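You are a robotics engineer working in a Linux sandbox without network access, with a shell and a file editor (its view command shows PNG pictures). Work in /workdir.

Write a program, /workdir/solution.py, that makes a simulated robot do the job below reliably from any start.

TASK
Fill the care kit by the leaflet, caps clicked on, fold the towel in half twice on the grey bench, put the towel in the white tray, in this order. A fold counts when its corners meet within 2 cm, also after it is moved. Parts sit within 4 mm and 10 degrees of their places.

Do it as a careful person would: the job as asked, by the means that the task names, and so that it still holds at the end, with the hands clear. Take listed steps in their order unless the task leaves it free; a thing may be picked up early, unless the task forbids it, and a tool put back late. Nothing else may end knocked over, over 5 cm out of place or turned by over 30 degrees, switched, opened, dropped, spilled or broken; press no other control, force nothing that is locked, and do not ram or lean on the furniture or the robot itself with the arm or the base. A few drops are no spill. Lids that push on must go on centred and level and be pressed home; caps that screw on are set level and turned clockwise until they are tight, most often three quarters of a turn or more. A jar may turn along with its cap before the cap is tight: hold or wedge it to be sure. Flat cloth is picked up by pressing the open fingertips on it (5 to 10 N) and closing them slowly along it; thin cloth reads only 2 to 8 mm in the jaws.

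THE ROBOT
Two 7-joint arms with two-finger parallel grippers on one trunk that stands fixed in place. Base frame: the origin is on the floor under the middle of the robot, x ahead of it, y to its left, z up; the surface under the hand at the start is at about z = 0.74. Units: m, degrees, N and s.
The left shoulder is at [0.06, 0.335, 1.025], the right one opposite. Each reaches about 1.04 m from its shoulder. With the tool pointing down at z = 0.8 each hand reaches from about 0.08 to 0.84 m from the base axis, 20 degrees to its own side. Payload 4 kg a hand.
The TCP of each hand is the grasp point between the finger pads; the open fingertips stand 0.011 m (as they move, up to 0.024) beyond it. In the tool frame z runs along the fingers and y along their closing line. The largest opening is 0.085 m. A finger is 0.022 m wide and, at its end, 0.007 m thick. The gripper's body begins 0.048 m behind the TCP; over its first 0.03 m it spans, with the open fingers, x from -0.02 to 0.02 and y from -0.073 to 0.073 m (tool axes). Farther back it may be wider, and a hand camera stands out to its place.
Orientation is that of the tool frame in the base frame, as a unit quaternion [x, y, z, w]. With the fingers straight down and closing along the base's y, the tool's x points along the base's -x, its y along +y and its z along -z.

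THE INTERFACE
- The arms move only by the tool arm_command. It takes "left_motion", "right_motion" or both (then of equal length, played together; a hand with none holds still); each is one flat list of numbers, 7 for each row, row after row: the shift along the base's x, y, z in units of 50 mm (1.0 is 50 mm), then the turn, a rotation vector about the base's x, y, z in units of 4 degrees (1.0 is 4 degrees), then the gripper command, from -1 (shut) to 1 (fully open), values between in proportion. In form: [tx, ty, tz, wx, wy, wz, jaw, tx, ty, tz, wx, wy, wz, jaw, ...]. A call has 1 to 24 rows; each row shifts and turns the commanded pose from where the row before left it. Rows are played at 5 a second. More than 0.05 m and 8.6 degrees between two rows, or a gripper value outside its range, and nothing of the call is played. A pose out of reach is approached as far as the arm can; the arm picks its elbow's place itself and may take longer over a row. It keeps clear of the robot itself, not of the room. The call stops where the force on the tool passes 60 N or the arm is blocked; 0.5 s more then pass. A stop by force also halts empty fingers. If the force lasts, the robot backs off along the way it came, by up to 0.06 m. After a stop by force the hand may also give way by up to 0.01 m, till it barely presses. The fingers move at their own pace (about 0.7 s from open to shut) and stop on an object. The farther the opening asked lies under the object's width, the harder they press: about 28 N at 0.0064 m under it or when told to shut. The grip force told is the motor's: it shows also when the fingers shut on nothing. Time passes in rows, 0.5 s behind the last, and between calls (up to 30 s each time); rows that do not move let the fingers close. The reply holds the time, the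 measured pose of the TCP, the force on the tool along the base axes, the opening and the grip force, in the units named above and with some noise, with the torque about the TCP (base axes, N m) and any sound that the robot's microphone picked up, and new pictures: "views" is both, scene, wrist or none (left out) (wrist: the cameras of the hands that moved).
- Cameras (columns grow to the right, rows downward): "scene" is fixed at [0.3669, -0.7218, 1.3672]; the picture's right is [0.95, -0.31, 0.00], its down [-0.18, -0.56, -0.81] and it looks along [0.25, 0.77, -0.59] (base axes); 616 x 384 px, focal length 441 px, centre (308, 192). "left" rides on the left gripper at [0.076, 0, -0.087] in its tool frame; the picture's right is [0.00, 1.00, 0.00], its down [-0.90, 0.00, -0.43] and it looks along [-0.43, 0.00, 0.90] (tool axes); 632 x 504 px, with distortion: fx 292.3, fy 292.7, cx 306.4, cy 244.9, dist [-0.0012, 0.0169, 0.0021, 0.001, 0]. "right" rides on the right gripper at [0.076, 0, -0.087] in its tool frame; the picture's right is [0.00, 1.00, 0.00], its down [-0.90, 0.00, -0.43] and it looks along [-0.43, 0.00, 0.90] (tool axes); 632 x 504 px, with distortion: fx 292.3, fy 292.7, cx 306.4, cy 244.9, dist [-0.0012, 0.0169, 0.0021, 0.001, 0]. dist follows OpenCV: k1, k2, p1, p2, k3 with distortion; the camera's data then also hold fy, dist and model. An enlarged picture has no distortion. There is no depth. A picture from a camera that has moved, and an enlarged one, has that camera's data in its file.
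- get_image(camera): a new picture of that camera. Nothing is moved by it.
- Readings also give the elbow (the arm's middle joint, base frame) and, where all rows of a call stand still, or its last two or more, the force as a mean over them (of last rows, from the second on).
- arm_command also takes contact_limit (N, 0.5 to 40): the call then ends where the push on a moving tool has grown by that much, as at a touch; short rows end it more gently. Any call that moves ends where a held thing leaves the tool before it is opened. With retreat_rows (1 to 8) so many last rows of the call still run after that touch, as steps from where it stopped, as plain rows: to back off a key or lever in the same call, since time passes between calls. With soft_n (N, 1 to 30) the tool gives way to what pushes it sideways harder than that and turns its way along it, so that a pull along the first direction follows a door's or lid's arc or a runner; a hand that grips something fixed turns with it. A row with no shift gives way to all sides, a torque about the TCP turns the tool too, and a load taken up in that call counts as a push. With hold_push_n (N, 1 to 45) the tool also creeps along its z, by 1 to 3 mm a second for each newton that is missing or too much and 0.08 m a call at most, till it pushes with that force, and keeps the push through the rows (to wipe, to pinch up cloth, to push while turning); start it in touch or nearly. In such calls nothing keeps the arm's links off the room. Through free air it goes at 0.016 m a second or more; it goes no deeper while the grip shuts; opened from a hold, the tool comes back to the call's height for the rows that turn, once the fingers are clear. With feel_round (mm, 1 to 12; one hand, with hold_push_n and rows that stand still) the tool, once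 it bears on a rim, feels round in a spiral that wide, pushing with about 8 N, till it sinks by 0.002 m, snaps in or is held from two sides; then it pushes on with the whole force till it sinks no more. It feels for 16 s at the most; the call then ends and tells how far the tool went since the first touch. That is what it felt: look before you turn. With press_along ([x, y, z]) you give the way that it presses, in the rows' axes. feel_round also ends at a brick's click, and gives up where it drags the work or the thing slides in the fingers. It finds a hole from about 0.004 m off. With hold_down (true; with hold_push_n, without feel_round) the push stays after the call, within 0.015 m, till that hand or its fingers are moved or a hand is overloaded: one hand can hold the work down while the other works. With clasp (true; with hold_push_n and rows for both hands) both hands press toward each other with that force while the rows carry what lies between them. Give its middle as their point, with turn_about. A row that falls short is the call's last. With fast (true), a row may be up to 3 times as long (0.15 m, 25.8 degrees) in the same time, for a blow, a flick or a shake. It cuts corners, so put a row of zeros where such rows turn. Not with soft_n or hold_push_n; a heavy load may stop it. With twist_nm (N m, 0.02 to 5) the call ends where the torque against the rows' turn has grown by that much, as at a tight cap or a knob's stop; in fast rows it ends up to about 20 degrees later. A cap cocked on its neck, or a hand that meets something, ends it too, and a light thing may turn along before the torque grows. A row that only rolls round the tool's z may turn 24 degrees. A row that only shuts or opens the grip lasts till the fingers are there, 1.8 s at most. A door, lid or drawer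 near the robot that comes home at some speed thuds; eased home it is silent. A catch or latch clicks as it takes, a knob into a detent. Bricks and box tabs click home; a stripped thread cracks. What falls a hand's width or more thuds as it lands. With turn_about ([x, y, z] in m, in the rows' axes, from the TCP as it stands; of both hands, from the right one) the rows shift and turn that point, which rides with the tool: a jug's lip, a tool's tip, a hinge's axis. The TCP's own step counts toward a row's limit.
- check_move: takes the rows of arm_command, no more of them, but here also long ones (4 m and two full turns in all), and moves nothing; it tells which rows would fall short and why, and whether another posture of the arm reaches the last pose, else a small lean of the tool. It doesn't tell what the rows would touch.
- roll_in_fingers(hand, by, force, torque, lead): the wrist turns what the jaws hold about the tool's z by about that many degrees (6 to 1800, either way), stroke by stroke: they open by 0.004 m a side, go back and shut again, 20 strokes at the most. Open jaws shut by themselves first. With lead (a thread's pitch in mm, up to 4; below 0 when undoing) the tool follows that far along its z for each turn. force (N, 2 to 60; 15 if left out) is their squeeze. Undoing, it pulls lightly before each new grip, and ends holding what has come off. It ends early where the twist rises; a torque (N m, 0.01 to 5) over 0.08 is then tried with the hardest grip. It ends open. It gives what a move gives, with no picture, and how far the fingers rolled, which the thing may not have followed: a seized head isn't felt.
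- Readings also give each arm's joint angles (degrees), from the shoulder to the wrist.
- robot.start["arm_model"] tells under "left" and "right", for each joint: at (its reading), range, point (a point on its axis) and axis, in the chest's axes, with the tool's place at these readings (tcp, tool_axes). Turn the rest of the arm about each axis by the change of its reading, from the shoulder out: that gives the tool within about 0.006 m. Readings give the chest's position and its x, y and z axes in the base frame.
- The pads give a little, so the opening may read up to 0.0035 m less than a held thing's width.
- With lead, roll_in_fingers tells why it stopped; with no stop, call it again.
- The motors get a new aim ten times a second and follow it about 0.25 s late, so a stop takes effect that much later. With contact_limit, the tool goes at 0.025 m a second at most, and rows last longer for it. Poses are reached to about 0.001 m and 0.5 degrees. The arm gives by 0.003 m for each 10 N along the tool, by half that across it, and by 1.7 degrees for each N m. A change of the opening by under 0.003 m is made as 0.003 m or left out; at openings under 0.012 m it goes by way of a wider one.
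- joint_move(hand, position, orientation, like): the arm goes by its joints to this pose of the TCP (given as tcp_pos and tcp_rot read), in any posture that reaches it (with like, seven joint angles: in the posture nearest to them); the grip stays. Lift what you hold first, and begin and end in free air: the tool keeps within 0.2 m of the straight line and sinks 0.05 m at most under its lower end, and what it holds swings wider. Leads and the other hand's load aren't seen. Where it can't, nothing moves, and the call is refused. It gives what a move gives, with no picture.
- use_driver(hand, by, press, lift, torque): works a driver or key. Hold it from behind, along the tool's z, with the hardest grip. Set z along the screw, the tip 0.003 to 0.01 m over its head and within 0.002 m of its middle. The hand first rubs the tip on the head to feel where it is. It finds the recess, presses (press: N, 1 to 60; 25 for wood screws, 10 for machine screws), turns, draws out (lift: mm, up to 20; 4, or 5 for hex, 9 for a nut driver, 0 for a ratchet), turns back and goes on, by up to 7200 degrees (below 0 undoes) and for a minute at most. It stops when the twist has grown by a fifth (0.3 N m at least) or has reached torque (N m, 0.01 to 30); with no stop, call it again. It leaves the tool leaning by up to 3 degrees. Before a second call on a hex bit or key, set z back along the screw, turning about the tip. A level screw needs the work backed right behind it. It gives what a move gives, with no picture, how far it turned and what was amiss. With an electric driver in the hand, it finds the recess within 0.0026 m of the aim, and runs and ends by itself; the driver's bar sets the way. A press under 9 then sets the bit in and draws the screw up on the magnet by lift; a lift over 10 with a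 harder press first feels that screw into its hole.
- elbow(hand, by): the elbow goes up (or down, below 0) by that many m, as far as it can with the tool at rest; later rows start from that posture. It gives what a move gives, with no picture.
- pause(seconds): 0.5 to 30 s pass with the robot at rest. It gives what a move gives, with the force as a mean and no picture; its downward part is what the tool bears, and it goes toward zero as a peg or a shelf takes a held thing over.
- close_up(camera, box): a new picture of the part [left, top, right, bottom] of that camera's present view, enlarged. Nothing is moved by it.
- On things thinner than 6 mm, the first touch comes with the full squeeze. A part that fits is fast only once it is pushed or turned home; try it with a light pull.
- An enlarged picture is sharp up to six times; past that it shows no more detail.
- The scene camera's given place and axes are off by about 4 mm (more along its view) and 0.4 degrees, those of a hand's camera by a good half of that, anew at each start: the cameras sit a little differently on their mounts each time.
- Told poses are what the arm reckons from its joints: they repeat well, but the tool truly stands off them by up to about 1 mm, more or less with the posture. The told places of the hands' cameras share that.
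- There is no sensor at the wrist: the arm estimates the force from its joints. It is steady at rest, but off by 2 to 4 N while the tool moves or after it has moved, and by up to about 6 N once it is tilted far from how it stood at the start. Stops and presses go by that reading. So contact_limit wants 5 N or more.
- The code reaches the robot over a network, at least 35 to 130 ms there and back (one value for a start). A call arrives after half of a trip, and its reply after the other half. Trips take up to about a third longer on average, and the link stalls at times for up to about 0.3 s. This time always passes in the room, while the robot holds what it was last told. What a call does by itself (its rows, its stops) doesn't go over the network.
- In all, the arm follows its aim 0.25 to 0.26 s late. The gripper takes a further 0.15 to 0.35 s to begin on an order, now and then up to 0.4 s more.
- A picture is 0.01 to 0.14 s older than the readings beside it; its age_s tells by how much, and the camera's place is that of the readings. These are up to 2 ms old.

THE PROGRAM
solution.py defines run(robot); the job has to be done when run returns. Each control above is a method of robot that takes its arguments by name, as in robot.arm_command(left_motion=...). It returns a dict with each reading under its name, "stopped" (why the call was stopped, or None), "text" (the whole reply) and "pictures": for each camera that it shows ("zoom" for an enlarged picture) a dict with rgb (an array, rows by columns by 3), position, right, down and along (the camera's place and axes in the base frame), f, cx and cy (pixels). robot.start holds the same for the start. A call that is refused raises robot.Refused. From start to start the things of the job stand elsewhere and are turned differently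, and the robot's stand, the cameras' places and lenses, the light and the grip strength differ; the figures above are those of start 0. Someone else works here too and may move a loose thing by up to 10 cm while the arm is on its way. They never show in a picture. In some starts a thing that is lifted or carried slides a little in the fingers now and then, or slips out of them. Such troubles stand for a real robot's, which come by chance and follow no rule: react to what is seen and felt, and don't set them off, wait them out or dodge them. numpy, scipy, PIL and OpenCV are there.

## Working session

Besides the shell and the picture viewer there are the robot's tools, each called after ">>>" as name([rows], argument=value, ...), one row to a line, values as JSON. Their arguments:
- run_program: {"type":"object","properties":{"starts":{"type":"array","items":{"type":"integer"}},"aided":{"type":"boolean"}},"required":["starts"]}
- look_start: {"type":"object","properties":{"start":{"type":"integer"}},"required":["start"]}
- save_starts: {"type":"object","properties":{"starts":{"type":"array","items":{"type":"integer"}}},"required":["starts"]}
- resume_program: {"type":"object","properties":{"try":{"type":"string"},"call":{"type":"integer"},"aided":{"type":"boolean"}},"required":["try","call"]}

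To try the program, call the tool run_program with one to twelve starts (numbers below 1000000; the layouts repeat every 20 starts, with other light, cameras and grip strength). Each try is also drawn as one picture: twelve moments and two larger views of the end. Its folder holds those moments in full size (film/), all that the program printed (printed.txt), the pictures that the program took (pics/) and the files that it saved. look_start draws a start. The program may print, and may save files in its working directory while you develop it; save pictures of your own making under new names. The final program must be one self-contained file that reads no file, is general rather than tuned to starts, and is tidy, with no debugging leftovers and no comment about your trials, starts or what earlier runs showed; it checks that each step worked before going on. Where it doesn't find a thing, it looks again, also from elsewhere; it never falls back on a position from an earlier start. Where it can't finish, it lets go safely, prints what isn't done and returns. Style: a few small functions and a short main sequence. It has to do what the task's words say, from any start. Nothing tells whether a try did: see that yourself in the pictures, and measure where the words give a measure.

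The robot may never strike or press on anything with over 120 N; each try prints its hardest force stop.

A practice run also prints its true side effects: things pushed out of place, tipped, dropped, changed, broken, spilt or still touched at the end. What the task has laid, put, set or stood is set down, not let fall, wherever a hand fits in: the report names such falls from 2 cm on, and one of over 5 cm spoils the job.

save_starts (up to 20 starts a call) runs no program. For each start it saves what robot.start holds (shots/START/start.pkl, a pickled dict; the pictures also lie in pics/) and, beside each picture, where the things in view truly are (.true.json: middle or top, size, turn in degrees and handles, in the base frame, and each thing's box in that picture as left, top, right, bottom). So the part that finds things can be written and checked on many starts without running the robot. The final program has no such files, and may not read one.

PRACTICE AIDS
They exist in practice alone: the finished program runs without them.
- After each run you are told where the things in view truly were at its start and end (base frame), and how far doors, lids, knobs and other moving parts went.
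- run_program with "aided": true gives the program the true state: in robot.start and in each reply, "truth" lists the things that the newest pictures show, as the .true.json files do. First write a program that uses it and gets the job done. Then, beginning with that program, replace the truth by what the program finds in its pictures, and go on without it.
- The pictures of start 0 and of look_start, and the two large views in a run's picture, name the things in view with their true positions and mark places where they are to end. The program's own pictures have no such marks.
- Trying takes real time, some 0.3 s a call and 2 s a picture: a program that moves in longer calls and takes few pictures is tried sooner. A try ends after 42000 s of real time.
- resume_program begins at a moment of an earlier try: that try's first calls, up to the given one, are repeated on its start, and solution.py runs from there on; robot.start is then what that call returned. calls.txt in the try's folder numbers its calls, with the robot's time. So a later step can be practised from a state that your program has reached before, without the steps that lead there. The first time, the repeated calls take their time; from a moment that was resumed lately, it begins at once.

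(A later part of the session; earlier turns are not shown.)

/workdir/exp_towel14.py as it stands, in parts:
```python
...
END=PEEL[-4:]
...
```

```bash
cd /workdir && grep -n "MOVED" runs/080_start381/log.txt | cut -c1-200 | head; grep -n "MOVED white\|MOVED care\|short\|!!" runs/080_start371/log.txt | cut -c1-220 | head -14; python3 - <<'EOF'
import json
for l in open('runs/080_start371/joints.jsonl'):
    r=json.loads(l)
    if 'right' in r and r['t']<480 and (abs(r['right']['q'][2])+abs(r['right']['q'][3]))>0.45: print(r['t'],r['stop'],r['right']['p'],r['right']['j'],r['right']['f'],r['right']['w'],r['text'][1][:150])
EOF
```

```text
66:  MOVED care kit leaflet [0.772, -0.202, 0.873] [0.784, -0.197, 0.873] -91.0 -89.0 0 t 152.0 tcp [0.6009, -0.2483, 0.8458]
81:!! stopped in row 3 (right hand): it sank and bears again, or is held from two sides; the commanded pose is now the measured one {'right': [0.401, -0.449, 0.806, 184.013, -0.008, 0.229, 0.013]}
129:   short {'right': [1.0, -2.0, 2.0, -0.0, -5.0, 11.0]}
130:!! the arm fell short {'right': [0.434, -0.36, 0.781, 114.17, 25.386, -56.565, 0.05]}
131:   short {'right': [1.0, -2.0, 10.0, -0.0, -5.0, 11.0]}
132:!! the arm fell short {'right': [0.434, -0.36, 0.773, 114.17, 25.386, -56.565, 0.05]}
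133:   short {'right': [1.0, -2.0, 10.0, -0.0, -5.0, 11.0]}
134:!! the arm fell short {'right': [0.434, -0.36, 0.773, 114.17, 25.386, -56.565, 0.035]}
348:  MOVED white tray [0.418, -0.382, 0.751] [0.43, -0.351, 0.751] 165.0 167.0 0 t 846.6 tcp [0.5147, -0.2487, 0.7922]
299.0 None [0.4355, -0.3621, 0.7829] [45.9, 51.1, 16.7, 128.4, 74.1, 38.4, -173.7] [-1.4, -0.8, 0.1] 0.0509 left_tcp_pos: [0.376, -0.0113, 1.0306]
299.8 None [0.4355, -0.3622, 0.7829] [45.9, 51.1, 16.6, 128.3, 74.0, 38.4, -173.5] [-1.6, -0.9, 0.0] 0.0509 left_tcp_pos: [0.376, -0.0115, 1.0307]
300.6 None [0.4355, -0.3622, 0.783] [45.9, 51.1, 16.6, 128.3, 74.0, 38.4, -173.5] [-1.3, -0.6, 0.1] 0.0509 left_tcp_pos: [0.376, -0.0115, 1.0306]
301.3 None [0.4355, -0.3622, 0.7829] [45.9, 51.1, 16.6, 128.3, 74.0, 38.4, -173.5] [-1.7, -0.9, 0.1] 0.0509 left_tcp_pos: [0.376, -0.0115, 1.0307]
302.7 None [0.4355, -0.3622, 0.7829] [45.9, 51.1, 16.6, 128.3, 74.0, 38.4, -173.5] [-1.3, -0.9, -0.1] 0.0429 left_tcp_pos: [0.376, -0.0114, 1.0307]
303.9 None [0.4354, -0.3621, 0.783] [45.9, 51.1, 16.6, 128.3, 73.9, 38.4, -173.5] [-1.3, -0.8, -0.6] 0.0422 left_tcp_pos: [0.376, -0.0114, 1.0307]
305.3 None [0.4353, -0.3627, 0.877] [44.5, 34.5, 15.0, 128.2, 63.3, 47.8, -153.8] [-1.8, 0.1, -0.5] 0.0422 left_tcp_pos: [0.3761, -0.0114, 1.0306]
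```

```bash
cd /workdir && sed -n 56,72p runs/080_start381/log.txt | cut -c1-160; python3 - <<'EOF'
import json,numpy as np
from scipy.spatial.transform import Rotation as R
for l in open('runs/080_start381/joints.jsonl'):
    r=json.loads(l)
    if 'right' in r and 128<r['t']<160: 
        h=r['right']; q=R.from_quat(h['q']); cam=np.array(h['p'])+q.apply([0.11,0,-0.087]); print(r['t'],r['stop'],h['p'],'cam',cam.round(3),'z',q.apply([0,0,1]).round(2),h['f'],r['opt'])
EOF
grep -l "MOVED care" runs/07[07]_start*/log.txt runs/080_start*/log.txt runs/079_start*/log.txt; grep -h "MOVED care" runs/07[079]_start*/log.txt | cut -c1-150; grep -o '"name": "care kit leaflet"[^}]*' shots/1/pics/000_scene.true.json shots/1/pics/000_right.true.json | head -2
```

```text
  tray [0.2 0.1 0. ] 0.77
  aim [[-0.0, 0.9, -0.6], [0.0, 0.0, 0.0]]
  above -0.0004
  tray [-0.  -0.2 -0. ] 0.81
  see swab tube 0.68 0.82
green cap
  grip [0.0076, 148.4251, 0.0]
  see green cap 0.64 0.67
  see green cap 0.57 0.69
  route [0.028, 0.072]
  MOVED care kit leaflet [0.772, -0.202, 0.873] [0.784, -0.197, 0.873] -91.0 -89.0 0 t 152.0 tcp [0.6009, -0.2483, 0.8458]
  see green cap 0.49 0.71
  tray [-0.1  0.3 -0. ] 0.78
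  see dropper 0.55 0.75
  aim [[-0.0, 0.9, -0.2], [-0.1, -0.4, 0.0]]
  above 0.0013
  tray [ 0.2 -0.2 -0. ] 0.81
129.2 None [0.5421, -0.3688, 0.7998] cam [ 0.631 -0.433  0.887] z [ 0.  0. -1.] [-1.2, -0.7, 1.1] {'views': 'wrist', 'contact_limit': 10}
130.8 None [0.5423, -0.3688, 0.8] cam [ 0.631 -0.433  0.887] z [ 0.  0. -1.] [-1.4, -0.9, 0.5] {}
133.2 None [0.5988, -0.3024, 0.8277] cam [ 0.688 -0.367  0.915] z [ 0.  0. -1.] [0.0, -0.8, -0.9] {'views': 'wrist'}
134.3 None [0.5994, -0.3015, 0.8281] cam [ 0.689 -0.366  0.915] z [ 0.  0. -1.] [0.1, -0.2, -1.1] {}
136.7 stopped in row 8 (right hand): the force on the tool changed by as much as was asked; the commanded pose now lies on the row's line, as far along as the tool got [0.5991, -0.3017, 0.8016] cam [ 0.688 -0.366  0.889] z [ 0.  0. -1.] [0.1, -1.0, -0.1] {'contact_limit': 7}
137.8 None [0.5991, -0.3017, 0.8016] cam [ 0.688 -0.366  0.889] z [ 0.  0. -1.] [0.3, -0.9, -0.5] {}
139.4 None [0.5994, -0.302, 0.8769] cam [ 0.688 -0.366  0.964] z [ 0. -0. -1.] [-1.1, -0.4, 0.0] {'views': 'wrist'}
141.4 None [0.6056, -0.4868, 0.8769] cam [ 0.699 -0.544  0.964] z [ 0. -0. -1.] [0.0, -1.1, 0.4] {'views': 'wrist'}
142.6 None [0.6055, -0.4863, 0.8235] cam [ 0.699 -0.544  0.91 ] z [ 0.  0. -1.] [-1.7, 0.1, 0.6] {}
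145.3 None [0.6051, -0.4864, 0.7731] cam [ 0.699 -0.544  0.86 ] z [-0.  0. -1.] [1.2, -0.4, 1.2] {'views': 'wrist', 'contact_limit': 10}
146.9 None [0.6051, -0.4865, 0.7732] cam [ 0.699 -0.544  0.86 ] z [-0.  0. -1.] [1.0, -0.5, 1.2] {}
152.0 None [0.6009, -0.2483, 0.8458] cam [ 0.695 -0.306  0.933] z [ 0.  0. -1.] [0.4, 0.5, -0.9] {'views': 'wrist'}
153.0 None [0.6006, -0.2469, 0.8454] cam [ 0.694 -0.304  0.932] z [ 0.  0. -1.] [0.7, 0.0, -1.3] {}
155.3 stopped in row 8 (right hand): the force on the tool changed by as much as was asked; the commanded pose now lies on the row's line, as far along as the tool got [0.6011, -0.2464, 0.8205] cam [ 0.695 -0.304  0.908] z [ 0.  0. -1.] [-0.8, -0.2, 0.5] {'contact_limit': 7}
157.2 stopped in row 7 (right hand): the force on the tool changed by as much as was asked; the commanded pose now lies on the row's line, as far along as the tool got [0.6012, -0.2467, 0.8195] cam [ 0.694 -0.304  0.907] z [ 0.01  0.   -1.  ] [-1.4, 0.0, 1.6] {'contact_limit': 15}
158.4 None [0.6007, -0.2466, 0.8198] cam [ 0.695 -0.304  0.907] z [-0.  0. -1.] [0.8, -0.5, 1.1] {}
159.8 None [0.6012, -0.2468, 0.8771] cam [ 0.695 -0.304  0.964] z [-0.  0. -1.] [-0.7, -0.4, 0.5] {'views': 'wrist'}
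runs/077_start333/log.txt
runs/080_start381/log.txt
  MOVED care kit leaflet [0.825, -0.217, 0.873] [0.833, -0.218, 0.873] -85.0 -84.0 0 t 12.0 tcp [0.7906, -0.4042, 0.8967]
shots/1/pics/000_scene.true.json:"name": "care kit leaflet", "centre": [0.771, -0.203, 0.873], "size": [0.42, 0.193, 0.265], "yaw": -91.0, "tilt": 0, "foot_top_z": [0.74, 1.005], "box": [264, 63, 478, 260]
shots/1/pics/000_right.true.json:"name": "care kit leaflet", "centre": [0.771, -0.203, 0.873], "size": [0.42, 0.193, 0.265], "yaw": -91.0, "tilt": 0, "foot_top_z": [0.74, 1.005], "box": [304, 303, 653, 522]
```

```bash
cd /workdir && cp final.py solution.py && cp final.py final_081.py && rm -rf src_081 && cp -r src src_081 && grep -n "print(\|note(\|#" final.py | cut -c1-140 && python3 -c "import ast;ast.parse(open('solution.py').read())"
```

```text
31:# ---------------------------------------------------------------- geometry
68:# ---------------------------------------------------------------- motion
69:# A pose is [x, y, z, yaw, lean x, lean y, opening]. The yaw is not wrapped, so that it also
70:# says which way round the wrist turns; at 180 the camera is on the far side of the hand.
71:# The lean is the horizontal direction, in degrees, that the fingers point to.
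255:# ---------------------------------------------------------------- pictures
389:# ---------------------------------------------------------------- the kit
1071:# ---------------------------------------------------------------- the towel
1094:# How the left hand takes so many layers over the bench's left edge: how far from their corner,
1095:# with what overhang in each try, and with the towel at what angle.
1441:    # ------------------------------------------------------------ looking
1516:    # ------------------------------------------------------------ handling cloth
1707:    # ------------------------------------------------------------ spreading
1785:    # ------------------------------------------------------------ folding
1866:    # ------------------------------------------------------------ stowing
1948:# ---------------------------------------------------------------- the job
1966:            print("Beginning anew:", trouble)
1979:        print(f"Not done: {', '.join(undone)} ({why}).")
```

>>> run_program(starts=[382,383,384,385,386,387,388,389,390,391,392,393], aided=false)

```text
start 382: the program ran to its end; ended at 605 s after 267 calls; force stops 0; side effects: none; picture: runs/081_start382/film.png
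truly, at the start (base frame, m): white tray middle [0.555, -0.325, 0.751], turned 172.0 degrees; lens mist bottle middle [0.495, -0.321, 0.781], turned 172.0 degrees; black dust blower middle [0.608, -0.335, 0.79], turned 172.0 degrees; anti-fog dropper middle [0.622, -0.276, 0.774], turned 172.0 degrees; seal grease pot middle [0.563, -0.268, 0.761], turned 172.0 degrees; purple lens brush middle [0.503, -0.26, 0.773], turned 172.0 degrees; yellow swab tube middle [0.547, -0.328, 0.775], turned 172.0 degrees; blue mist cap middle [0.635, -0.221, 0.756], turned 172.0 degrees; green dropper cap middle [0.503, -0.203, 0.754], turned 172.0 degrees; orange grease lid middle [0.589, -0.215, 0.749], turned 172.0 degrees; purple brush cap middle [0.542, -0.209, 0.757], turned 172.0 degrees; towel middle [0.534, 0.06, 0.769], its own corners [[0.62, -0.006, 0.744], [0.615, 0.103, 0.741], [0.46, 0.092, 0.742], [0.479, 0.002, 0.741]], 28% lying open; grey bench top [0.698, -0.336, 0.74], turned 90.0 degrees; white tray top [0.562, -0.271, 0.744], turned 172.0 degrees; care kit leaflet middle [0.823, -0.236, 0.873], turned -90.0 degrees
truly, at the end (base frame, m): white tray middle [0.555, -0.326, 0.751], turned 172.0 degrees; lens mist bottle middle [0.602, -0.458, 0.783], turned -173.0 degrees; black dust blower middle [0.54, -0.448, 0.792], turned 172.0 degrees; anti-fog dropper middle [0.476, -0.44, 0.776], turned 172.0 degrees; seal grease pot middle [0.61, -0.405, 0.763], turned 171.0 degrees; purple lens brush middle [0.547, -0.394, 0.775], turned 173.0 degrees; yellow swab tube middle [0.481, -0.387, 0.777], turned 172.0 degrees; blue mist cap middle [0.602, -0.458, 0.812], turned 172.0 degrees; green dropper cap middle [0.476, -0.44, 0.8], turned 162.0 degrees;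 orange grease lid middle [0.61, -0.405, 0.78], turned 174.0 degrees; purple brush cap middle [0.547, -0.394, 0.795], turned 173.0 degrees; towel middle [0.559, -0.257, 0.75], its own corners [[0.496, -0.181, 0.747], [0.497, -0.181, 0.751], [0.5, -0.18, 0.752], [0.496, -0.178, 0.745]], 26% lying open; grey bench top [0.698, -0.336, 0.74], turned 90.0 degrees; white tray top [0.562, -0.271, 0.744], turned 172.0 degrees; care kit leaflet middle [0.823, -0.236, 0.873], turned -90.0 degrees

start 383: the program ran to its end; ended at 599 s after 266 calls; force stops 0; side effects: none; picture: runs/081_start383/film.png
truly, at the start (base frame, m): white tray middle [0.532, -0.418, 0.751], turned -14.0 degrees; lens mist bottle middle [0.591, -0.428, 0.781], turned -14.0 degrees; black dust blower middle [0.48, -0.403, 0.79], turned -14.0 degrees; anti-fog dropper middle [0.46, -0.46, 0.774], turned -14.0 degrees; seal grease pot middle [0.518, -0.474, 0.761], turned -14.0 degrees; purple lens brush middle [0.577, -0.489, 0.773], turned -14.0 degrees; yellow swab tube middle [0.54, -0.416, 0.775], turned -14.0 degrees; blue mist cap middle [0.441, -0.513, 0.756], turned -14.0 degrees; green dropper cap middle [0.571, -0.545, 0.754], turned -14.0 degrees; orange grease lid middle [0.487, -0.524, 0.749], turned -14.0 degrees; purple brush cap middle [0.532, -0.535, 0.757], turned -14.0 degrees; towel middle [0.608, 0.062, 0.767], its own corners [[0.701, 0.018, 0.741], [0.673, 0.116, 0.741], [0.528, 0.081, 0.741], [0.565, -0.004, 0.741]], 29% lying open; grey bench top [0.748, -0.336, 0.74], turned 90.0 degrees; white tray top [0.519, -0.471, 0.744], turned -14.0 degrees
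truly, at the end (base frame, m): white tray middle [0.532, -0.418, 0.751], turned -14.0 degrees; lens mist bottle middle [0.5, -0.282, 0.783], turned -14.0 degrees; black dust blower middle [0.562, -0.297, 0.792], turned -14.0 degrees; anti-fog dropper middle [0.624, -0.313, 0.776], turned -14.0 degrees; seal grease pot middle [0.486, -0.334, 0.763], turned -15.0 degrees; purple lens brush middle [0.549, -0.351, 0.775], turned -15.0 degrees; yellow swab tube middle [0.61, -0.365, 0.777], turned -18.0 degrees; blue mist cap middle [0.5, -0.282, 0.812], turned -13.0 degrees; green dropper cap middle [0.624, -0.313, 0.8], turned -15.0 degrees; orange grease lid middle [0.486, -0.334, 0.78], turned -13.0 degrees; purple brush cap middle [0.549, -0.351, 0.795], turned -13.0 degrees; towel middle [0.509, -0.478, 0.75], its own corners [[0.421, -0.53, 0.747], [0.445, -0.519, 0.748], [0.422, -0.522, 0.747], [0.421, -0.53, 0.745]], 27% lying open; grey bench top [0.748, -0.336, 0.74], turned 90.0 degrees; white tray top [0.519, -0.471, 0.744], turned -14.0 degrees

start 384: the program ran to its end; ended at 590 s after 257 calls; force stops 0; side effects: none; picture: runs/081_start384/film.png
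truly, at the start (base frame, m): white tray middle [0.471, -0.333, 0.751], turned -21.0 degrees; lens mist bottle middle [0.529, -0.351, 0.781], turned -21.0 degrees; black dust blower middle [0.421, -0.312, 0.79], turned -21.0 degrees; anti-fog dropper middle [0.394, -0.365, 0.774], turned -21.0 degrees; seal grease pot middle [0.45, -0.387, 0.761], turned -21.0 degrees; purple lens brush middle [0.506, -0.409, 0.773], turned -21.0 degrees; yellow swab tube middle [0.479, -0.332, 0.775], turned -21.0 degrees; blue mist cap middle [0.369, -0.415, 0.756], turned -21.0 degrees; green dropper cap middle [0.494, -0.464, 0.754], turned -21.0 degrees; orange grease lid middle [0.412, -0.432, 0.749], turned -21.0 degrees; purple brush cap middle [0.456, -0.449, 0.757], turned -21.0 degrees; towel middle [0.496, 0.055, 0.766], its own corners [[0.594, 0.018, 0.742], [0.575, 0.106, 0.741], [0.416, 0.062, 0.742], [0.464, -0.017, 0.741]], 29% lying open; grey bench top [0.698, -0.286, 0.74], turned 90.0 degrees; white tray top [0.451, -0.384, 0.744], turned -21.0 degrees
truly, at the end (base frame, m): white tray middle [0.471, -0.333, 0.751], turned -21.0 degrees; lens mist bottle middle [0.455, -0.195, 0.783], turned -22.0 degrees; black dust blower middle [0.515, -0.217, 0.792], turned -19.0 degrees; anti-fog dropper middle [0.576, -0.241, 0.776], turned -21.0 degrees; seal grease pot middle [0.436, -0.243, 0.763], turned -21.0 degrees; purple lens brush middle [0.496, -0.268, 0.775], turned -20.0 degrees; yellow swab tube middle [0.555, -0.29, 0.777], turned -21.0 degrees; blue mist cap middle [0.455, -0.195, 0.812], turned -21.0 degrees; green dropper cap middle [0.576, -0.241, 0.8], turned -21.0 degrees; orange grease lid middle [0.436, -0.243, 0.78], turned -21.0 degrees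; purple brush cap middle [0.496, -0.268, 0.795], turned -21.0 degrees; towel middle [0.44, -0.384, 0.751], its own corners [[0.35, -0.434, 0.749], [0.351, -0.431, 0.751], [0.362, -0.429, 0.751], [0.356, -0.439, 0.745]], 26% lying open; grey bench top [0.698, -0.286, 0.74], turned 90.0 degrees; white tray top [0.451, -0.384, 0.744], turned -21.0 degrees

start 385: the program ran to its end; ended at 661 s after 289 calls; force stops 0; side effects: none; picture: runs/081_start385/film.png
truly, at the start (base frame, m): white tray middle [0.418, -0.405, 0.751], turned 83.0 degrees; lens mist bottle middle [0.421, -0.345, 0.781], turned 83.0 degrees; black dust blower middle [0.41, -0.458, 0.79], turned 83.0 degrees; anti-fog dropper middle [0.469, -0.471, 0.774], turned 83.0 degrees; seal grease pot middle [0.476, -0.411, 0.761], turned 83.0 degrees; purple lens brush middle [0.483, -0.352, 0.773], turned 83.0 degrees; yellow swab tube middle [0.415, -0.397, 0.775], turned 83.0 degrees; blue mist cap middle [0.524, -0.483, 0.756], turned 83.0 degrees; green dropper cap middle [0.539, -0.35, 0.754], turned 83.0 degrees; orange grease lid middle [0.529, -0.437, 0.749], turned 83.0 degrees; purple brush cap middle [0.535, -0.39, 0.757], turned 83.0 degrees; towel middle [0.478, 0.033, 0.767], its own corners [[0.577, -0.004, 0.742], [0.542, 0.095, 0.741], [0.397, 0.036, 0.742], [0.442, -0.039, 0.741]], 28% lying open; grey bench top [0.598, -0.336, 0.74], turned 90.0 degrees; white tray top [0.473, -0.411, 0.744], turned 83.0 degrees; care kit leaflet middle [0.724, -0.221, 0.873], turned -96.0 degrees
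truly, at the end (base frame, m): white tray middle [0.418, -0.405, 0.751], turned 83.0 degrees; lens mist bottle middle [0.289, -0.453, 0.783], turned 80.0 degrees; black dust blower middle [0.296, -0.389, 0.792], turned 84.0 degrees; anti-fog dropper middle [0.303, -0.326, 0.776], turned 84.0 degrees; seal grease pot middle [0.34, -0.459, 0.763], turned 86.0 degrees; purple lens brush middle [0.351, -0.396, 0.775], turned 82.0 degrees; yellow swab tube middle [0.356, -0.333, 0.777], turned 83.0 degrees; blue mist cap middle [0.289, -0.453, 0.812], turned 83.0 degrees; green dropper cap middle [0.303, -0.326, 0.8], turned 83.0 degrees; orange grease lid middle [0.34, -0.459, 0.78], turned 88.0 degrees; purple brush cap middle [0.351, -0.396, 0.795], turned 83.0 degrees; towel middle [0.469, -0.411, 0.75], its own corners [[0.389, -0.487, 0.751], [0.38, -0.452, 0.752], [0.389, -0.459, 0.75], [0.39, -0.475, 0.745]], 29% lying open; grey bench top [0.598, -0.336, 0.74], turned 90.0 degrees; white tray top [0.473, -0.411, 0.744], turned 83.0 degrees; care kit leaflet middle [0.724, -0.221, 0.873], turned -96.0 degrees

start 386: the program ran to its end; ended at 607 s after 266 calls; force stops 0; side effects: none; picture: runs/081_start386/film.png
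truly, at the start (base frame, m): white tray middle [0.565, -0.218, 0.751], turned -14.0 degrees; lens mist bottle middle [0.624, -0.229, 0.781], turned -14.0 degrees; black dust blower middle [0.513, -0.203, 0.79], turned -14.0 degrees; anti-fog dropper middle [0.493, -0.259, 0.774], turned -14.0 degrees; seal grease pot middle [0.551, -0.274, 0.761], turned -14.0 degrees; purple lens brush middle [0.609, -0.289, 0.773], turned -14.0 degrees; yellow swab tube middle [0.573, -0.216, 0.775], turned -14.0 degrees; blue mist cap middle [0.473, -0.312, 0.756], turned -14.0 degrees; green dropper cap middle [0.603, -0.345, 0.754], turned -14.0 degrees; orange grease lid middle [0.519, -0.324, 0.749], turned -14.0 degrees; purple brush cap middle [0.564, -0.335, 0.757], turned -14.0 degrees; towel middle [0.511, 0.222, 0.769], its own corners [[0.609, 0.171, 0.744], [0.582, 0.27, 0.741], [0.433, 0.236, 0.742], [0.469, 0.169, 0.741]], 29% lying open; grey bench top [0.748, -0.186, 0.74], turned 90.0 degrees; white tray top [0.552, -0.271, 0.744], turned -14.0 degrees; care kit leaflet middle [0.868, -0.064, 0.873], turned -91.0 degrees
truly, at the end (base frame, m): white tray middle [0.565, -0.218, 0.751], turned -14.0 degrees; lens mist bottle middle [0.535, -0.081, 0.783], turned -14.0 degrees; black dust blower middle [0.597, -0.097, 0.792], turned -13.0 degrees; anti-fog dropper middle [0.659, -0.114, 0.776], turned -11.0 degrees; seal grease pot middle [0.52, -0.133, 0.763], turned -14.0 degrees; purple lens brush middle [0.583, -0.152, 0.775], turned -14.0 degrees; yellow swab tube middle [0.644, -0.166, 0.777], turned -14.0 degrees; blue mist cap middle [0.535, -0.081, 0.812], turned -13.0 degrees; green dropper cap middle [0.659, -0.114, 0.8], turned -10.0 degrees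; orange grease lid middle [0.52, -0.133, 0.78], turned -14.0 degrees; purple brush cap middle [0.583, -0.152, 0.795], turned -15.0 degrees; towel middle [0.541, -0.275, 0.749], its own corners [[0.448, -0.328, 0.748], [0.45, -0.319, 0.755], [0.456, -0.328, 0.751], [0.454, -0.312, 0.745]], 27% lying open; white tray top [0.552, -0.271, 0.744], turned -14.0 degrees; care kit leaflet middle [0.868, -0.064, 0.873], turned -91.0 degrees

start 387: the program ran to its end; ended at 652 s after 272 calls; force stops 0; side effects: none; picture: runs/081_start387/film.png
truly, at the start (base frame, m): white tray middle [0.628, -0.425, 0.751], turned 75.0 degrees; lens mist bottle middle [0.639, -0.366, 0.781], turned 75.0 degrees; black dust blower middle [0.613, -0.477, 0.79], turned 75.0 degrees; anti-fog dropper middle [0.669, -0.497, 0.774], turned 75.0 degrees; seal grease pot middle [0.684, -0.439, 0.761], turned 75.0 degrees; purple lens brush middle [0.699, -0.381, 0.773], turned 75.0 degrees; yellow swab tube middle [0.626, -0.417, 0.775], turned 75.0 degrees; blue mist cap middle [0.722, -0.517, 0.756], turned 75.0 degrees; green dropper cap middle [0.756, -0.388, 0.754], turned 75.0 degrees; orange grease lid middle [0.734, -0.472, 0.749], turned 75.0 degrees; purple brush cap middle [0.746, -0.426, 0.757], turned 75.0 degrees; towel middle [0.546, 0.017, 0.77], its own corners [[0.637, -0.041, 0.745], [0.622, 0.064, 0.741], [0.468, 0.04, 0.742], [0.494, -0.046, 0.741]], 28% lying open; grey bench top [0.798, -0.386, 0.74], turned 90.0 degrees; white tray top [0.681, -0.439, 0.744], turned 75.0 degrees
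truly, at the end (base frame, m): white tray middle [0.629, -0.428, 0.751], turned 76.0 degrees; lens mist bottle middle [0.493, -0.461, 0.783], turned 76.0 degrees; black dust blower middle [0.509, -0.398, 0.792], turned 76.0 degrees; anti-fog dropper middle [0.524, -0.336, 0.776], turned 75.0 degrees; seal grease pot middle [0.546, -0.473, 0.763], turned 75.0 degrees; purple lens brush middle [0.564, -0.412, 0.775], turned 95.0 degrees; yellow swab tube middle [0.576, -0.349, 0.777], turned 76.0 degrees; blue mist cap middle [0.493, -0.461, 0.812], turned 77.0 degrees; green dropper cap middle [0.524, -0.336, 0.8], turned 76.0 degrees; orange grease lid middle [0.546, -0.473, 0.78], turned 76.0 degrees; purple brush cap middle [0.564, -0.412, 0.795], turned 75.0 degrees; towel middle [0.692, -0.449, 0.75], its own corners [[0.77, -0.378, 0.75], [0.779, -0.394, 0.756], [0.77, -0.389, 0.755], [0.77, -0.392, 0.745]], 27% lying open; grey bench top [0.798, -0.386, 0.74], turned 90.0 degrees; white tray top [0.682, -0.442, 0.744], turned 76.0 degrees; care kit leaflet middle [0.918, -0.25, 0.873], turned -90.0 degrees

start 388: the program ran to its end; ended at 581 s after 261 calls; force stops 0; side effects: none; picture: runs/081_start388/film.png
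truly, at the start (base frame, m): white tray middle [0.346, -0.428, 0.751], turned -10.0 degrees; lens mist bottle middle [0.406, -0.434, 0.781], turned -10.0 degrees; black dust blower middle [0.293, -0.417, 0.79], turned -10.0 degrees; anti-fog dropper middle [0.277, -0.475, 0.774], turned -10.0 degrees; seal grease pot middle [0.336, -0.485, 0.761], turned -10.0 degrees; purple lens brush middle [0.395, -0.495, 0.773], turned -10.0 degrees; yellow swab tube middle [0.353, -0.425, 0.775], turned -10.0 degrees; blue mist cap middle [0.261, -0.529, 0.756], turned -10.0 degrees; green dropper cap middle [0.393, -0.552, 0.754], turned -10.0 degrees; orange grease lid middle [0.307, -0.537, 0.749], turned -10.0 degrees; purple brush cap middle [0.354, -0.545, 0.757], turned -10.0 degrees; towel middle [0.402, 0.022, 0.769], its own corners [[0.505, -0.006, 0.744], [0.477, 0.084, 0.741], [0.321, 0.02, 0.742], [0.375, -0.054, 0.741]], 29% lying open; grey bench top [0.598, -0.336, 0.74], turned 90.0 degrees; white tray top [0.336, -0.482, 0.744], turned -10.0 degrees; teal t-shirt middle [0.607, -0.856, 0.772], its own corners (two of the hem, then the upper outer ends) [[0.593, -0.771, 0.742], [0.611, -0.848, 0.741], [0.509, -0.904, 0.741], [0.681, -0.799, 0.741]], the middle of its top edge [0.579, -0.946, 0.742], 21% lying open; care kit leaflet middle [0.722, -0.206, 0.873], turned -85.0 degrees
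truly, at the end (base frame, m): white tray middle [0.346, -0.428, 0.751], turned -10.0 degrees; lens mist bottle middle [0.303, -0.295, 0.783], turned -10.0 degrees; black dust blower middle [0.367, -0.305, 0.792], turned -10.0 degrees; anti-fog dropper middle [0.429, -0.317, 0.776], turned -10.0 degrees; seal grease pot middle [0.294, -0.348, 0.763], turned -7.0 degrees; purple lens brush middle [0.359, -0.36, 0.775], turned -10.0 degrees; yellow swab tube middle [0.421, -0.37, 0.777], turned -10.0 degrees; blue mist cap middle [0.303, -0.295, 0.812], turned -10.0 degrees; green dropper cap middle [0.429, -0.317, 0.8], turned -10.0 degrees; orange grease lid middle [0.294, -0.348, 0.78], turned -10.0 degrees; purple brush cap middle [0.359, -0.36, 0.795], turned -10.0 degrees; towel middle [0.328, -0.483, 0.75], its own corners [[0.255, -0.551, 0.748], [0.248, -0.537, 0.747], [0.247, -0.543, 0.748], [0.244, -0.54, 0.745]], 27% lying open; white tray top [0.336, -0.482, 0.744], turned -10.0 degrees

start 389: the program ran to its end; ended at 627 s after 270 calls; force stops 0; side effects: none; picture: runs/081_start389/film.png
truly, at the start (base frame, m): white tray middle [0.533, -0.183, 0.751], turned -176.0 degrees; lens mist bottle middle [0.473, -0.191, 0.781], turned -176.0 degrees; black dust blower middle [0.587, -0.182, 0.79], turned -176.0 degrees; anti-fog dropper middle [0.589, -0.121, 0.774], turned -176.0 degrees; seal grease pot middle [0.529, -0.125, 0.761], turned -176.0 degrees; purple lens brush middle [0.469, -0.129, 0.773], turned -176.0 degrees; yellow swab tube middle [0.526, -0.187, 0.775], turned -176.0 degrees; blue mist cap middle [0.592, -0.065, 0.756], turned -176.0 degrees; green dropper cap middle [0.458, -0.073, 0.754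], turned -176.0 degrees; orange grease lid middle [0.545, -0.068, 0.749], turned -176.0 degrees; purple brush cap middle [0.498, -0.071, 0.757], turned -176.0 degrees; towel middle [0.571, 0.153, 0.77], its own corners [[0.656, 0.087, 0.745], [0.645, 0.192, 0.741], [0.493, 0.175, 0.742], [0.519, 0.091, 0.741]], 28% lying open; grey bench top [0.748, -0.236, 0.74], turned 90.0 degrees; white tray top [0.53, -0.128, 0.744], turned -176.0 degrees
truly, at the end (base frame, m): white tray middle [0.533, -0.183, 0.751], turned -176.0 degrees; lens mist bottle middle [0.606, -0.304, 0.783], turned -176.0 degrees; black dust blower middle [0.542, -0.307, 0.792], turned -176.0 degrees; anti-fog dropper middle [0.477, -0.31, 0.776], turned -177.0 degrees; seal grease pot middle [0.602, -0.25, 0.763], turned -173.0 degrees; purple lens brush middle [0.536, -0.251, 0.775], turned -165.0 degrees; yellow swab tube middle [0.473, -0.258, 0.777], turned -177.0 degrees; blue mist cap middle [0.606, -0.304, 0.812], turned -177.0 degrees; green dropper cap middle [0.477, -0.31, 0.8], turned -177.0 degrees; orange grease lid middle [0.602, -0.25, 0.78], turned -176.0 degrees; purple brush cap middle [0.536, -0.251, 0.795], turned -176.0 degrees; towel middle [0.526, -0.12, 0.751], its own corners [[0.448, -0.059, 0.746], [0.449, -0.06, 0.755], [0.452, -0.059, 0.755], [0.45, -0.058, 0.745]], 25% lying open; grey bench top [0.748, -0.236, 0.74], turned 90.0 degrees; white tray top [0.53, -0.128, 0.744], turned -176.0 degrees; care kit leaflet middle [0.868, -0.1, 0.873], turned -90.0 degrees

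start 390: the program ran to its end; ended at 615 s after 275 calls; force stops 0; side effects: none; picture: runs/081_start390/film.png
truly, at the start (base frame, m): white tray middle [0.36, -0.478, 0.751], turned 17.0 degrees; lens mist bottle middle [0.416, -0.456, 0.781], turned 17.0 degrees; black dust blower middle [0.308, -0.492, 0.79], turned 17.0 degrees; anti-fog dropper middle [0.32, -0.551, 0.774], turned 17.0 degrees; seal grease pot middle [0.377, -0.533, 0.761], turned 17.0 degrees; purple lens brush middle [0.435, -0.516, 0.773], turned 17.0 degrees; yellow swab tube middle [0.366, -0.472, 0.775], turned 17.0 degrees; blue mist cap middle [0.33, -0.606, 0.756], turned 17.0 degrees; green dropper cap middle [0.459, -0.567, 0.754], turned 17.0 degrees; orange grease lid middle [0.375, -0.592, 0.749], turned 17.0 degrees; purple brush cap middle [0.42, -0.579, 0.757], turned 17.0 degrees; towel middle [0.396, -0.045, 0.769], its own corners [[0.502, -0.065, 0.744], [0.443, 0.029, 0.741], [0.315, -0.055, 0.741], [0.375, -0.122, 0.741]], 28% lying open; grey bench top [0.598, -0.386, 0.74], turned 90.0 degrees; white tray top [0.376, -0.53, 0.744], turned 17.0 degrees; care kit leaflet middle [0.721, -0.253, 0.873], turned -98.0 degrees
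truly, at the end (base frame, m): white tray middle [0.36, -0.478, 0.751], turned 17.0 degrees; lens mist bottle middle [0.262, -0.378, 0.783], turned 19.0 degrees; black dust blower middle [0.325, -0.36, 0.792], turned 18.0 degrees; anti-fog dropper middle [0.385, -0.34, 0.776], turned 17.0 degrees; seal grease pot middle [0.277, -0.429, 0.763], turned 17.0 degrees; purple lens brush middle [0.341, -0.412, 0.775], turned 17.0 degrees; yellow swab tube middle [0.4, -0.392, 0.777], turned 17.0 degrees; blue mist cap middle [0.262, -0.378, 0.812], turned 17.0 degrees; green dropper cap middle [0.385, -0.34, 0.8], turned 16.0 degrees; orange grease lid middle [0.277, -0.429, 0.78], turned 16.0 degrees; purple brush cap middle [0.341, -0.412, 0.795], turned 16.0 degrees; towel middle [0.371, -0.521, 0.75], its own corners [[0.278, -0.478, 0.748], [0.277, -0.48, 0.751], [0.285, -0.477, 0.752], [0.279, -0.49, 0.745]], 26% lying open; grey bench top [0.598, -0.386, 0.74], turned 90.0 degrees; white tray top [0.376, -0.53, 0.744], turned 17.0 degrees; care kit leaflet middle [0.721, -0.253, 0.873], turned -98.0 degrees

start 391: the program ran to its end; ended at 622 s after 270 calls; force stops 0; side effects: none; picture: runs/081_start391/film.png
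truly, at the start (base frame, m): white tray middle [0.417, -0.382, 0.751], turned 165.0 degrees; lens mist bottle middle [0.358, -0.371, 0.781], turned 165.0 degrees; black dust blower middle [0.469, -0.398, 0.79], turned 165.0 degrees; anti-fog dropper middle [0.49, -0.342, 0.774], turned 165.0 degrees; seal grease pot middle [0.432, -0.326, 0.761], turned 165.0 degrees; purple lens brush middle [0.374, -0.311, 0.773], turned 165.0 degrees; yellow swab tube middle [0.409, -0.384, 0.775], turned 165.0 degrees; blue mist cap middle [0.51, -0.289, 0.756], turned 165.0 degrees; green dropper cap middle [0.381, -0.255, 0.754], turned 165.0 degrees; orange grease lid middle [0.465, -0.277, 0.749], turned 165.0 degrees; purple brush cap middle [0.419, -0.265, 0.757], turned 165.0 degrees; towel middle [0.366, 0.024, 0.766], its own corners [[0.445, -0.044, 0.741], [0.458, 0.054, 0.741], [0.29, 0.058, 0.741], [0.308, -0.03, 0.741]], 28% lying open; grey bench top [0.598, -0.386, 0.74], turned 90.0 degrees; white tray top [0.431, -0.329, 0.744], turned 165.0 degrees; care kit leaflet middle [0.726, -0.322, 0.873], turned -86.0 degrees; teal t-shirt middle [0.607, -0.906, 0.772], its own corners (two of the hem, then the upper outer ends) [[0.593, -0.821, 0.742], [0.611, -0.898, 0.741], [0.509, -0.954, 0.741], [0.681, -0.849, 0.741]], the middle of its top edge [0.579, -0.996, 0.742], 21% lying open
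truly, at the end (base frame, m): white tray middle [0.417, -0.382, 0.751], turned 165.0 degrees; lens mist bottle middle [0.447, -0.519, 0.783], turned 165.0 degrees; black dust blower middle [0.385, -0.501, 0.792], turned 164.0 degrees; anti-fog dropper middle [0.323, -0.485, 0.776], turned 165.0 degrees; seal grease pot middle [0.462, -0.466, 0.763], turned 169.0 degrees; purple lens brush middle [0.399, -0.449, 0.775], turned 164.0 degrees; yellow swab tube middle [0.338, -0.434, 0.777], turned 166.0 degrees; blue mist cap middle [0.447, -0.519, 0.812], turned 165.0 degrees; green dropper cap middle [0.323, -0.485, 0.8], turned 173.0 degrees; orange grease lid middle [0.462, -0.466, 0.78], turned 161.0 degrees; purple brush cap middle [0.399, -0.449, 0.795], turned 163.0 degrees; towel middle [0.442, -0.33, 0.751], its own corners [[0.528, -0.276, 0.749], [0.529, -0.283, 0.747], [0.529, -0.284, 0.75], [0.521, -0.273, 0.745]], 27% lying open; grey bench top [0.598, -0.386, 0.74], turned 90.0 degrees; white tray top [0.431, -0.329, 0.744], turned 165.0 degrees; care kit leaflet middle [0.726, -0.322, 0.873], turned -86.0 degrees

start 392: the program ran to its end; ended at 624 s after 268 calls; force stops 0; side effects: none; picture: runs/081_start392/film.png
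truly, at the start (base frame, m): white tray middle [0.419, -0.351, 0.751], turned -99.0 degrees; lens mist bottle middle [0.413, -0.411, 0.781], turned -99.0 degrees; black dust blower middle [0.43, -0.298, 0.79], turned -99.0 degrees; anti-fog dropper middle [0.371, -0.283, 0.774], turned -99.0 degrees; seal grease pot middle [0.362, -0.342, 0.761], turned -99.0 degrees; purple lens brush middle [0.352, -0.401, 0.773], turned -99.0 degrees; yellow swab tube middle [0.422, -0.359, 0.775], turned -99.0 degrees; blue mist cap middle [0.317, -0.268, 0.756], turned -99.0 degrees; green dropper cap middle [0.296, -0.4, 0.754], turned -99.0 degrees; orange grease lid middle [0.309, -0.314, 0.749], turned -99.0 degrees; purple brush cap middle [0.302, -0.361, 0.757], turned -99.0 degrees; towel middle [0.463, 0.112, 0.769], its own corners [[0.533, 0.032, 0.743], [0.544, 0.136, 0.741], [0.391, 0.149, 0.742], [0.4, 0.061, 0.741]], 28% lying open; grey bench top [0.598, -0.336, 0.74], turned 90.0 degrees; white tray top [0.365, -0.342, 0.744], turned -99.0 degrees; care kit leaflet middle [0.721, -0.206, 0.873], turned -85.0 degrees
truly, at the end (base frame, m): white tray middle [0.418, -0.351, 0.751], turned -99.0 degrees; lens mist bottle middle [0.551, -0.307, 0.783], turned -99.0 degrees; black dust blower middle [0.541, -0.371, 0.792], turned -99.0 degrees; seal grease pot middle [0.498, -0.298, 0.763], turned -99.0 degrees; purple lens brush middle [0.484, -0.361, 0.775], turned -76.0 degrees; blue mist cap middle [0.551, -0.307, 0.812], turned -98.0 degrees; green dropper cap middle [0.53, -0.433, 0.8], turned -99.0 degrees; orange grease lid middle [0.498, -0.298, 0.78], turned -99.0 degrees; purple brush cap middle [0.484, -0.361, 0.795], turned -98.0 degrees;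 towel middle [0.347, -0.338, 0.753], its own corners [[0.275, -0.407, 0.746], [0.272, -0.403, 0.757], [0.271, -0.4, 0.757], [0.277, -0.401, 0.745]], 25% lying open; white tray top [0.363, -0.342, 0.744], turned -99.0 degrees; care kit leaflet middle [0.721, -0.206, 0.873], turned -85.0 degrees

start 393: the program ran to its end; ended at 633 s after 273 calls; force stops 0; side effects: none; picture: runs/081_start393/film.png
truly, at the start (base frame, m): white tray middle [0.503, -0.4, 0.751], turned -90.0 degrees; lens mist bottle middle [0.507, -0.46, 0.781], turned -90.0 degrees; black dust blower middle [0.505, -0.346, 0.79], turned -90.0 degrees; anti-fog dropper middle [0.445, -0.34, 0.774], turned -90.0 degrees; seal grease pot middle [0.445, -0.4, 0.761], turned -90.0 degrees; purple lens brush middle [0.445, -0.46, 0.773], turned -90.0 degrees; yellow swab tube middle [0.507, -0.407, 0.775], turned -90.0 degrees; blue mist cap middle [0.389, -0.334, 0.756], turned -90.0 degrees; green dropper cap middle [0.389, -0.468, 0.754], turned -90.0 degrees; orange grease lid middle [0.389, -0.381, 0.749], turned -90.0 degrees; purple brush cap middle [0.389, -0.428, 0.757], turned -90.0 degrees; towel middle [0.531, 0.025, 0.768], its own corners [[0.625, -0.022, 0.744], [0.596, 0.074, 0.741], [0.448, 0.036, 0.741], [0.487, -0.046, 0.741]], 29% lying open; grey bench top [0.698, -0.336, 0.74], turned 90.0 degrees; white tray top [0.448, -0.4, 0.744], turned -90.0 degrees
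truly, at the end (base frame, m): white tray middle [0.503, -0.4, 0.751], turned -90.0 degrees; lens mist bottle middle [0.628, -0.337, 0.783], turned -90.0 degrees; black dust blower middle [0.627, -0.399, 0.792], turned -90.0 degrees; anti-fog dropper middle [0.628, -0.464, 0.776], turned -91.0 degrees; seal grease pot middle [0.574, -0.336, 0.763], turned -90.0 degrees; purple lens brush middle [0.572, -0.4, 0.775], turned -90.0 degrees; yellow swab tube middle [0.573, -0.463, 0.777], turned -90.0 degrees; blue mist cap middle [0.628, -0.337, 0.812], turned -90.0 degrees; green dropper cap middle [0.628, -0.464, 0.8], turned -103.0 degrees; orange grease lid middle [0.574, -0.336, 0.78], turned -91.0 degrees; purple brush cap middle [0.572, -0.4, 0.795], turned -90.0 degrees; towel middle [0.435, -0.398, 0.752], its own corners [[0.373, -0.48, 0.749], [0.375, -0.477, 0.755], [0.38, -0.473, 0.751], [0.384, -0.478, 0.745]], 25% lying open; grey bench top [0.698, -0.336, 0.74], turned 90.0 degrees; white tray top [0.448, -0.4, 0.744], turned -90.0 degrees
```

```bash
cd /workdir; cat > t62.py <<'EOF'
"""corner spread from END corner lists"""
import numpy as np,itertools
E={382:[[0.496,-0.181,0.747],[0.497,-0.181,0.751],[0.5,-0.18,0.752],[0.496,-0.178,0.745]],
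383:[[0.421,-0.53,0.747],[0.445,-0.519,0.748],[0.422,-0.522,0.747],[0.421,-0.53,0.745]],
384:[[0.35,-0.434,0.749],[0.351,-0.431,0.751],[0.362,-0.429,0.751],[0.356,-0.439,0.745]],
385:[[0.389,-0.487,0.751],[0.38,-0.452,0.752],[0.389,-0.459,0.75],[0.39,-0.475,0.745]],
386:[[0.448,-0.328,0.748],[0.45,-0.319,0.755],[0.456,-0.328,0.751],[0.454,-0.312,0.745]],
387:[[0.77,-0.378,0.75],[0.779,-0.394,0.756],[0.77,-0.389,0.755],[0.77,-0.392,0.745]],
388:[[0.255,-0.551,0.748],[0.248,-0.537,0.747],[0.247,-0.543,0.748],[0.244,-0.54,0.745]],
389:[[0.448,-0.059,0.746],[0.449,-0.06,0.755],[0.452,-0.059,0.755],[0.45,-0.058,0.745]],
390:[[0.278,-0.478,0.748],[0.277,-0.48,0.751],[0.285,-0.477,0.752],[0.279,-0.49,0.745]],
391:[[0.528,-0.276,0.749],[0.529,-0.283,0.747],[0.529,-0.284,0.75],[0.521,-0.273,0.745]],
392:[[0.275,-0.407,0.746],[0.272,-0.403,0.757],[0.271,-0.4,0.757],[0.277,-0.401,0.745]],
393:[[0.373,-0.48,0.749],[0.375,-0.477,0.755],[0.38,-0.473,0.751],[0.384,-0.478,0.745]]}
for s,c in E.items():
    c=np.array(c)*1000; print(s,round(max(np.linalg.norm(a-b) for a,b in itertools.combinations(c,2)),1))
EOF
python3 t62.py; cat runs/081_start*/printed.txt; ls runs/081_start385 runs/081_start385/pics | head -30; ls runs/081_start385/pics | wc -l
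```

```text
382 8.3
383 26.6
384 13.2
385 36.2
386 17.3
387 19.3
388 15.8
389 10.2
390 15.9
391 14.5
392 13.6
393 13.5
runs/081_start385:
calls.txt
film
film.png
pics
printed.txt
solution.py

runs/081_start385/pics:
000_left.json
000_left.png
000_right.json
000_right.png
000_scene.json
000_scene.png
001_right.json
001_right.png
002_right.json
002_right.png
004_right.json
004_right.png
005_right.json
005_right.png
007_right.json
007_right.png
008_right.json
008_right.png
009_right.json
009_right.png
012_right.json
204
```

```bash
cd /workdir; cmp solution.py final_081.py && echo same; wc solution.py; ls runs | tail -14; ls runs/081_start383 runs/081_start383/film; ls runs/081_start383/pics | wc -l; ls runs/081_start385/pics | wc -l
```

```text
same
  1980  13575 108830 solution.py
080_start380
080_start381
081_start382
081_start383
081_start384
081_start385
081_start386
081_start387
081_start388
081_start389
081_start390
081_start391
081_start392
081_start393
runs/081_start383:
calls.txt
film
film.png
pics
printed.txt
solution.py

runs/081_start383/film:
00_0s.png
01_40s.png
02_67s.png
03_91s.png
04_114s.png
05_149s.png
06_199s.png
07_249s.png
08_312s.png
09_393s.png
10_499s.png
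11_599s.png
186
204
```

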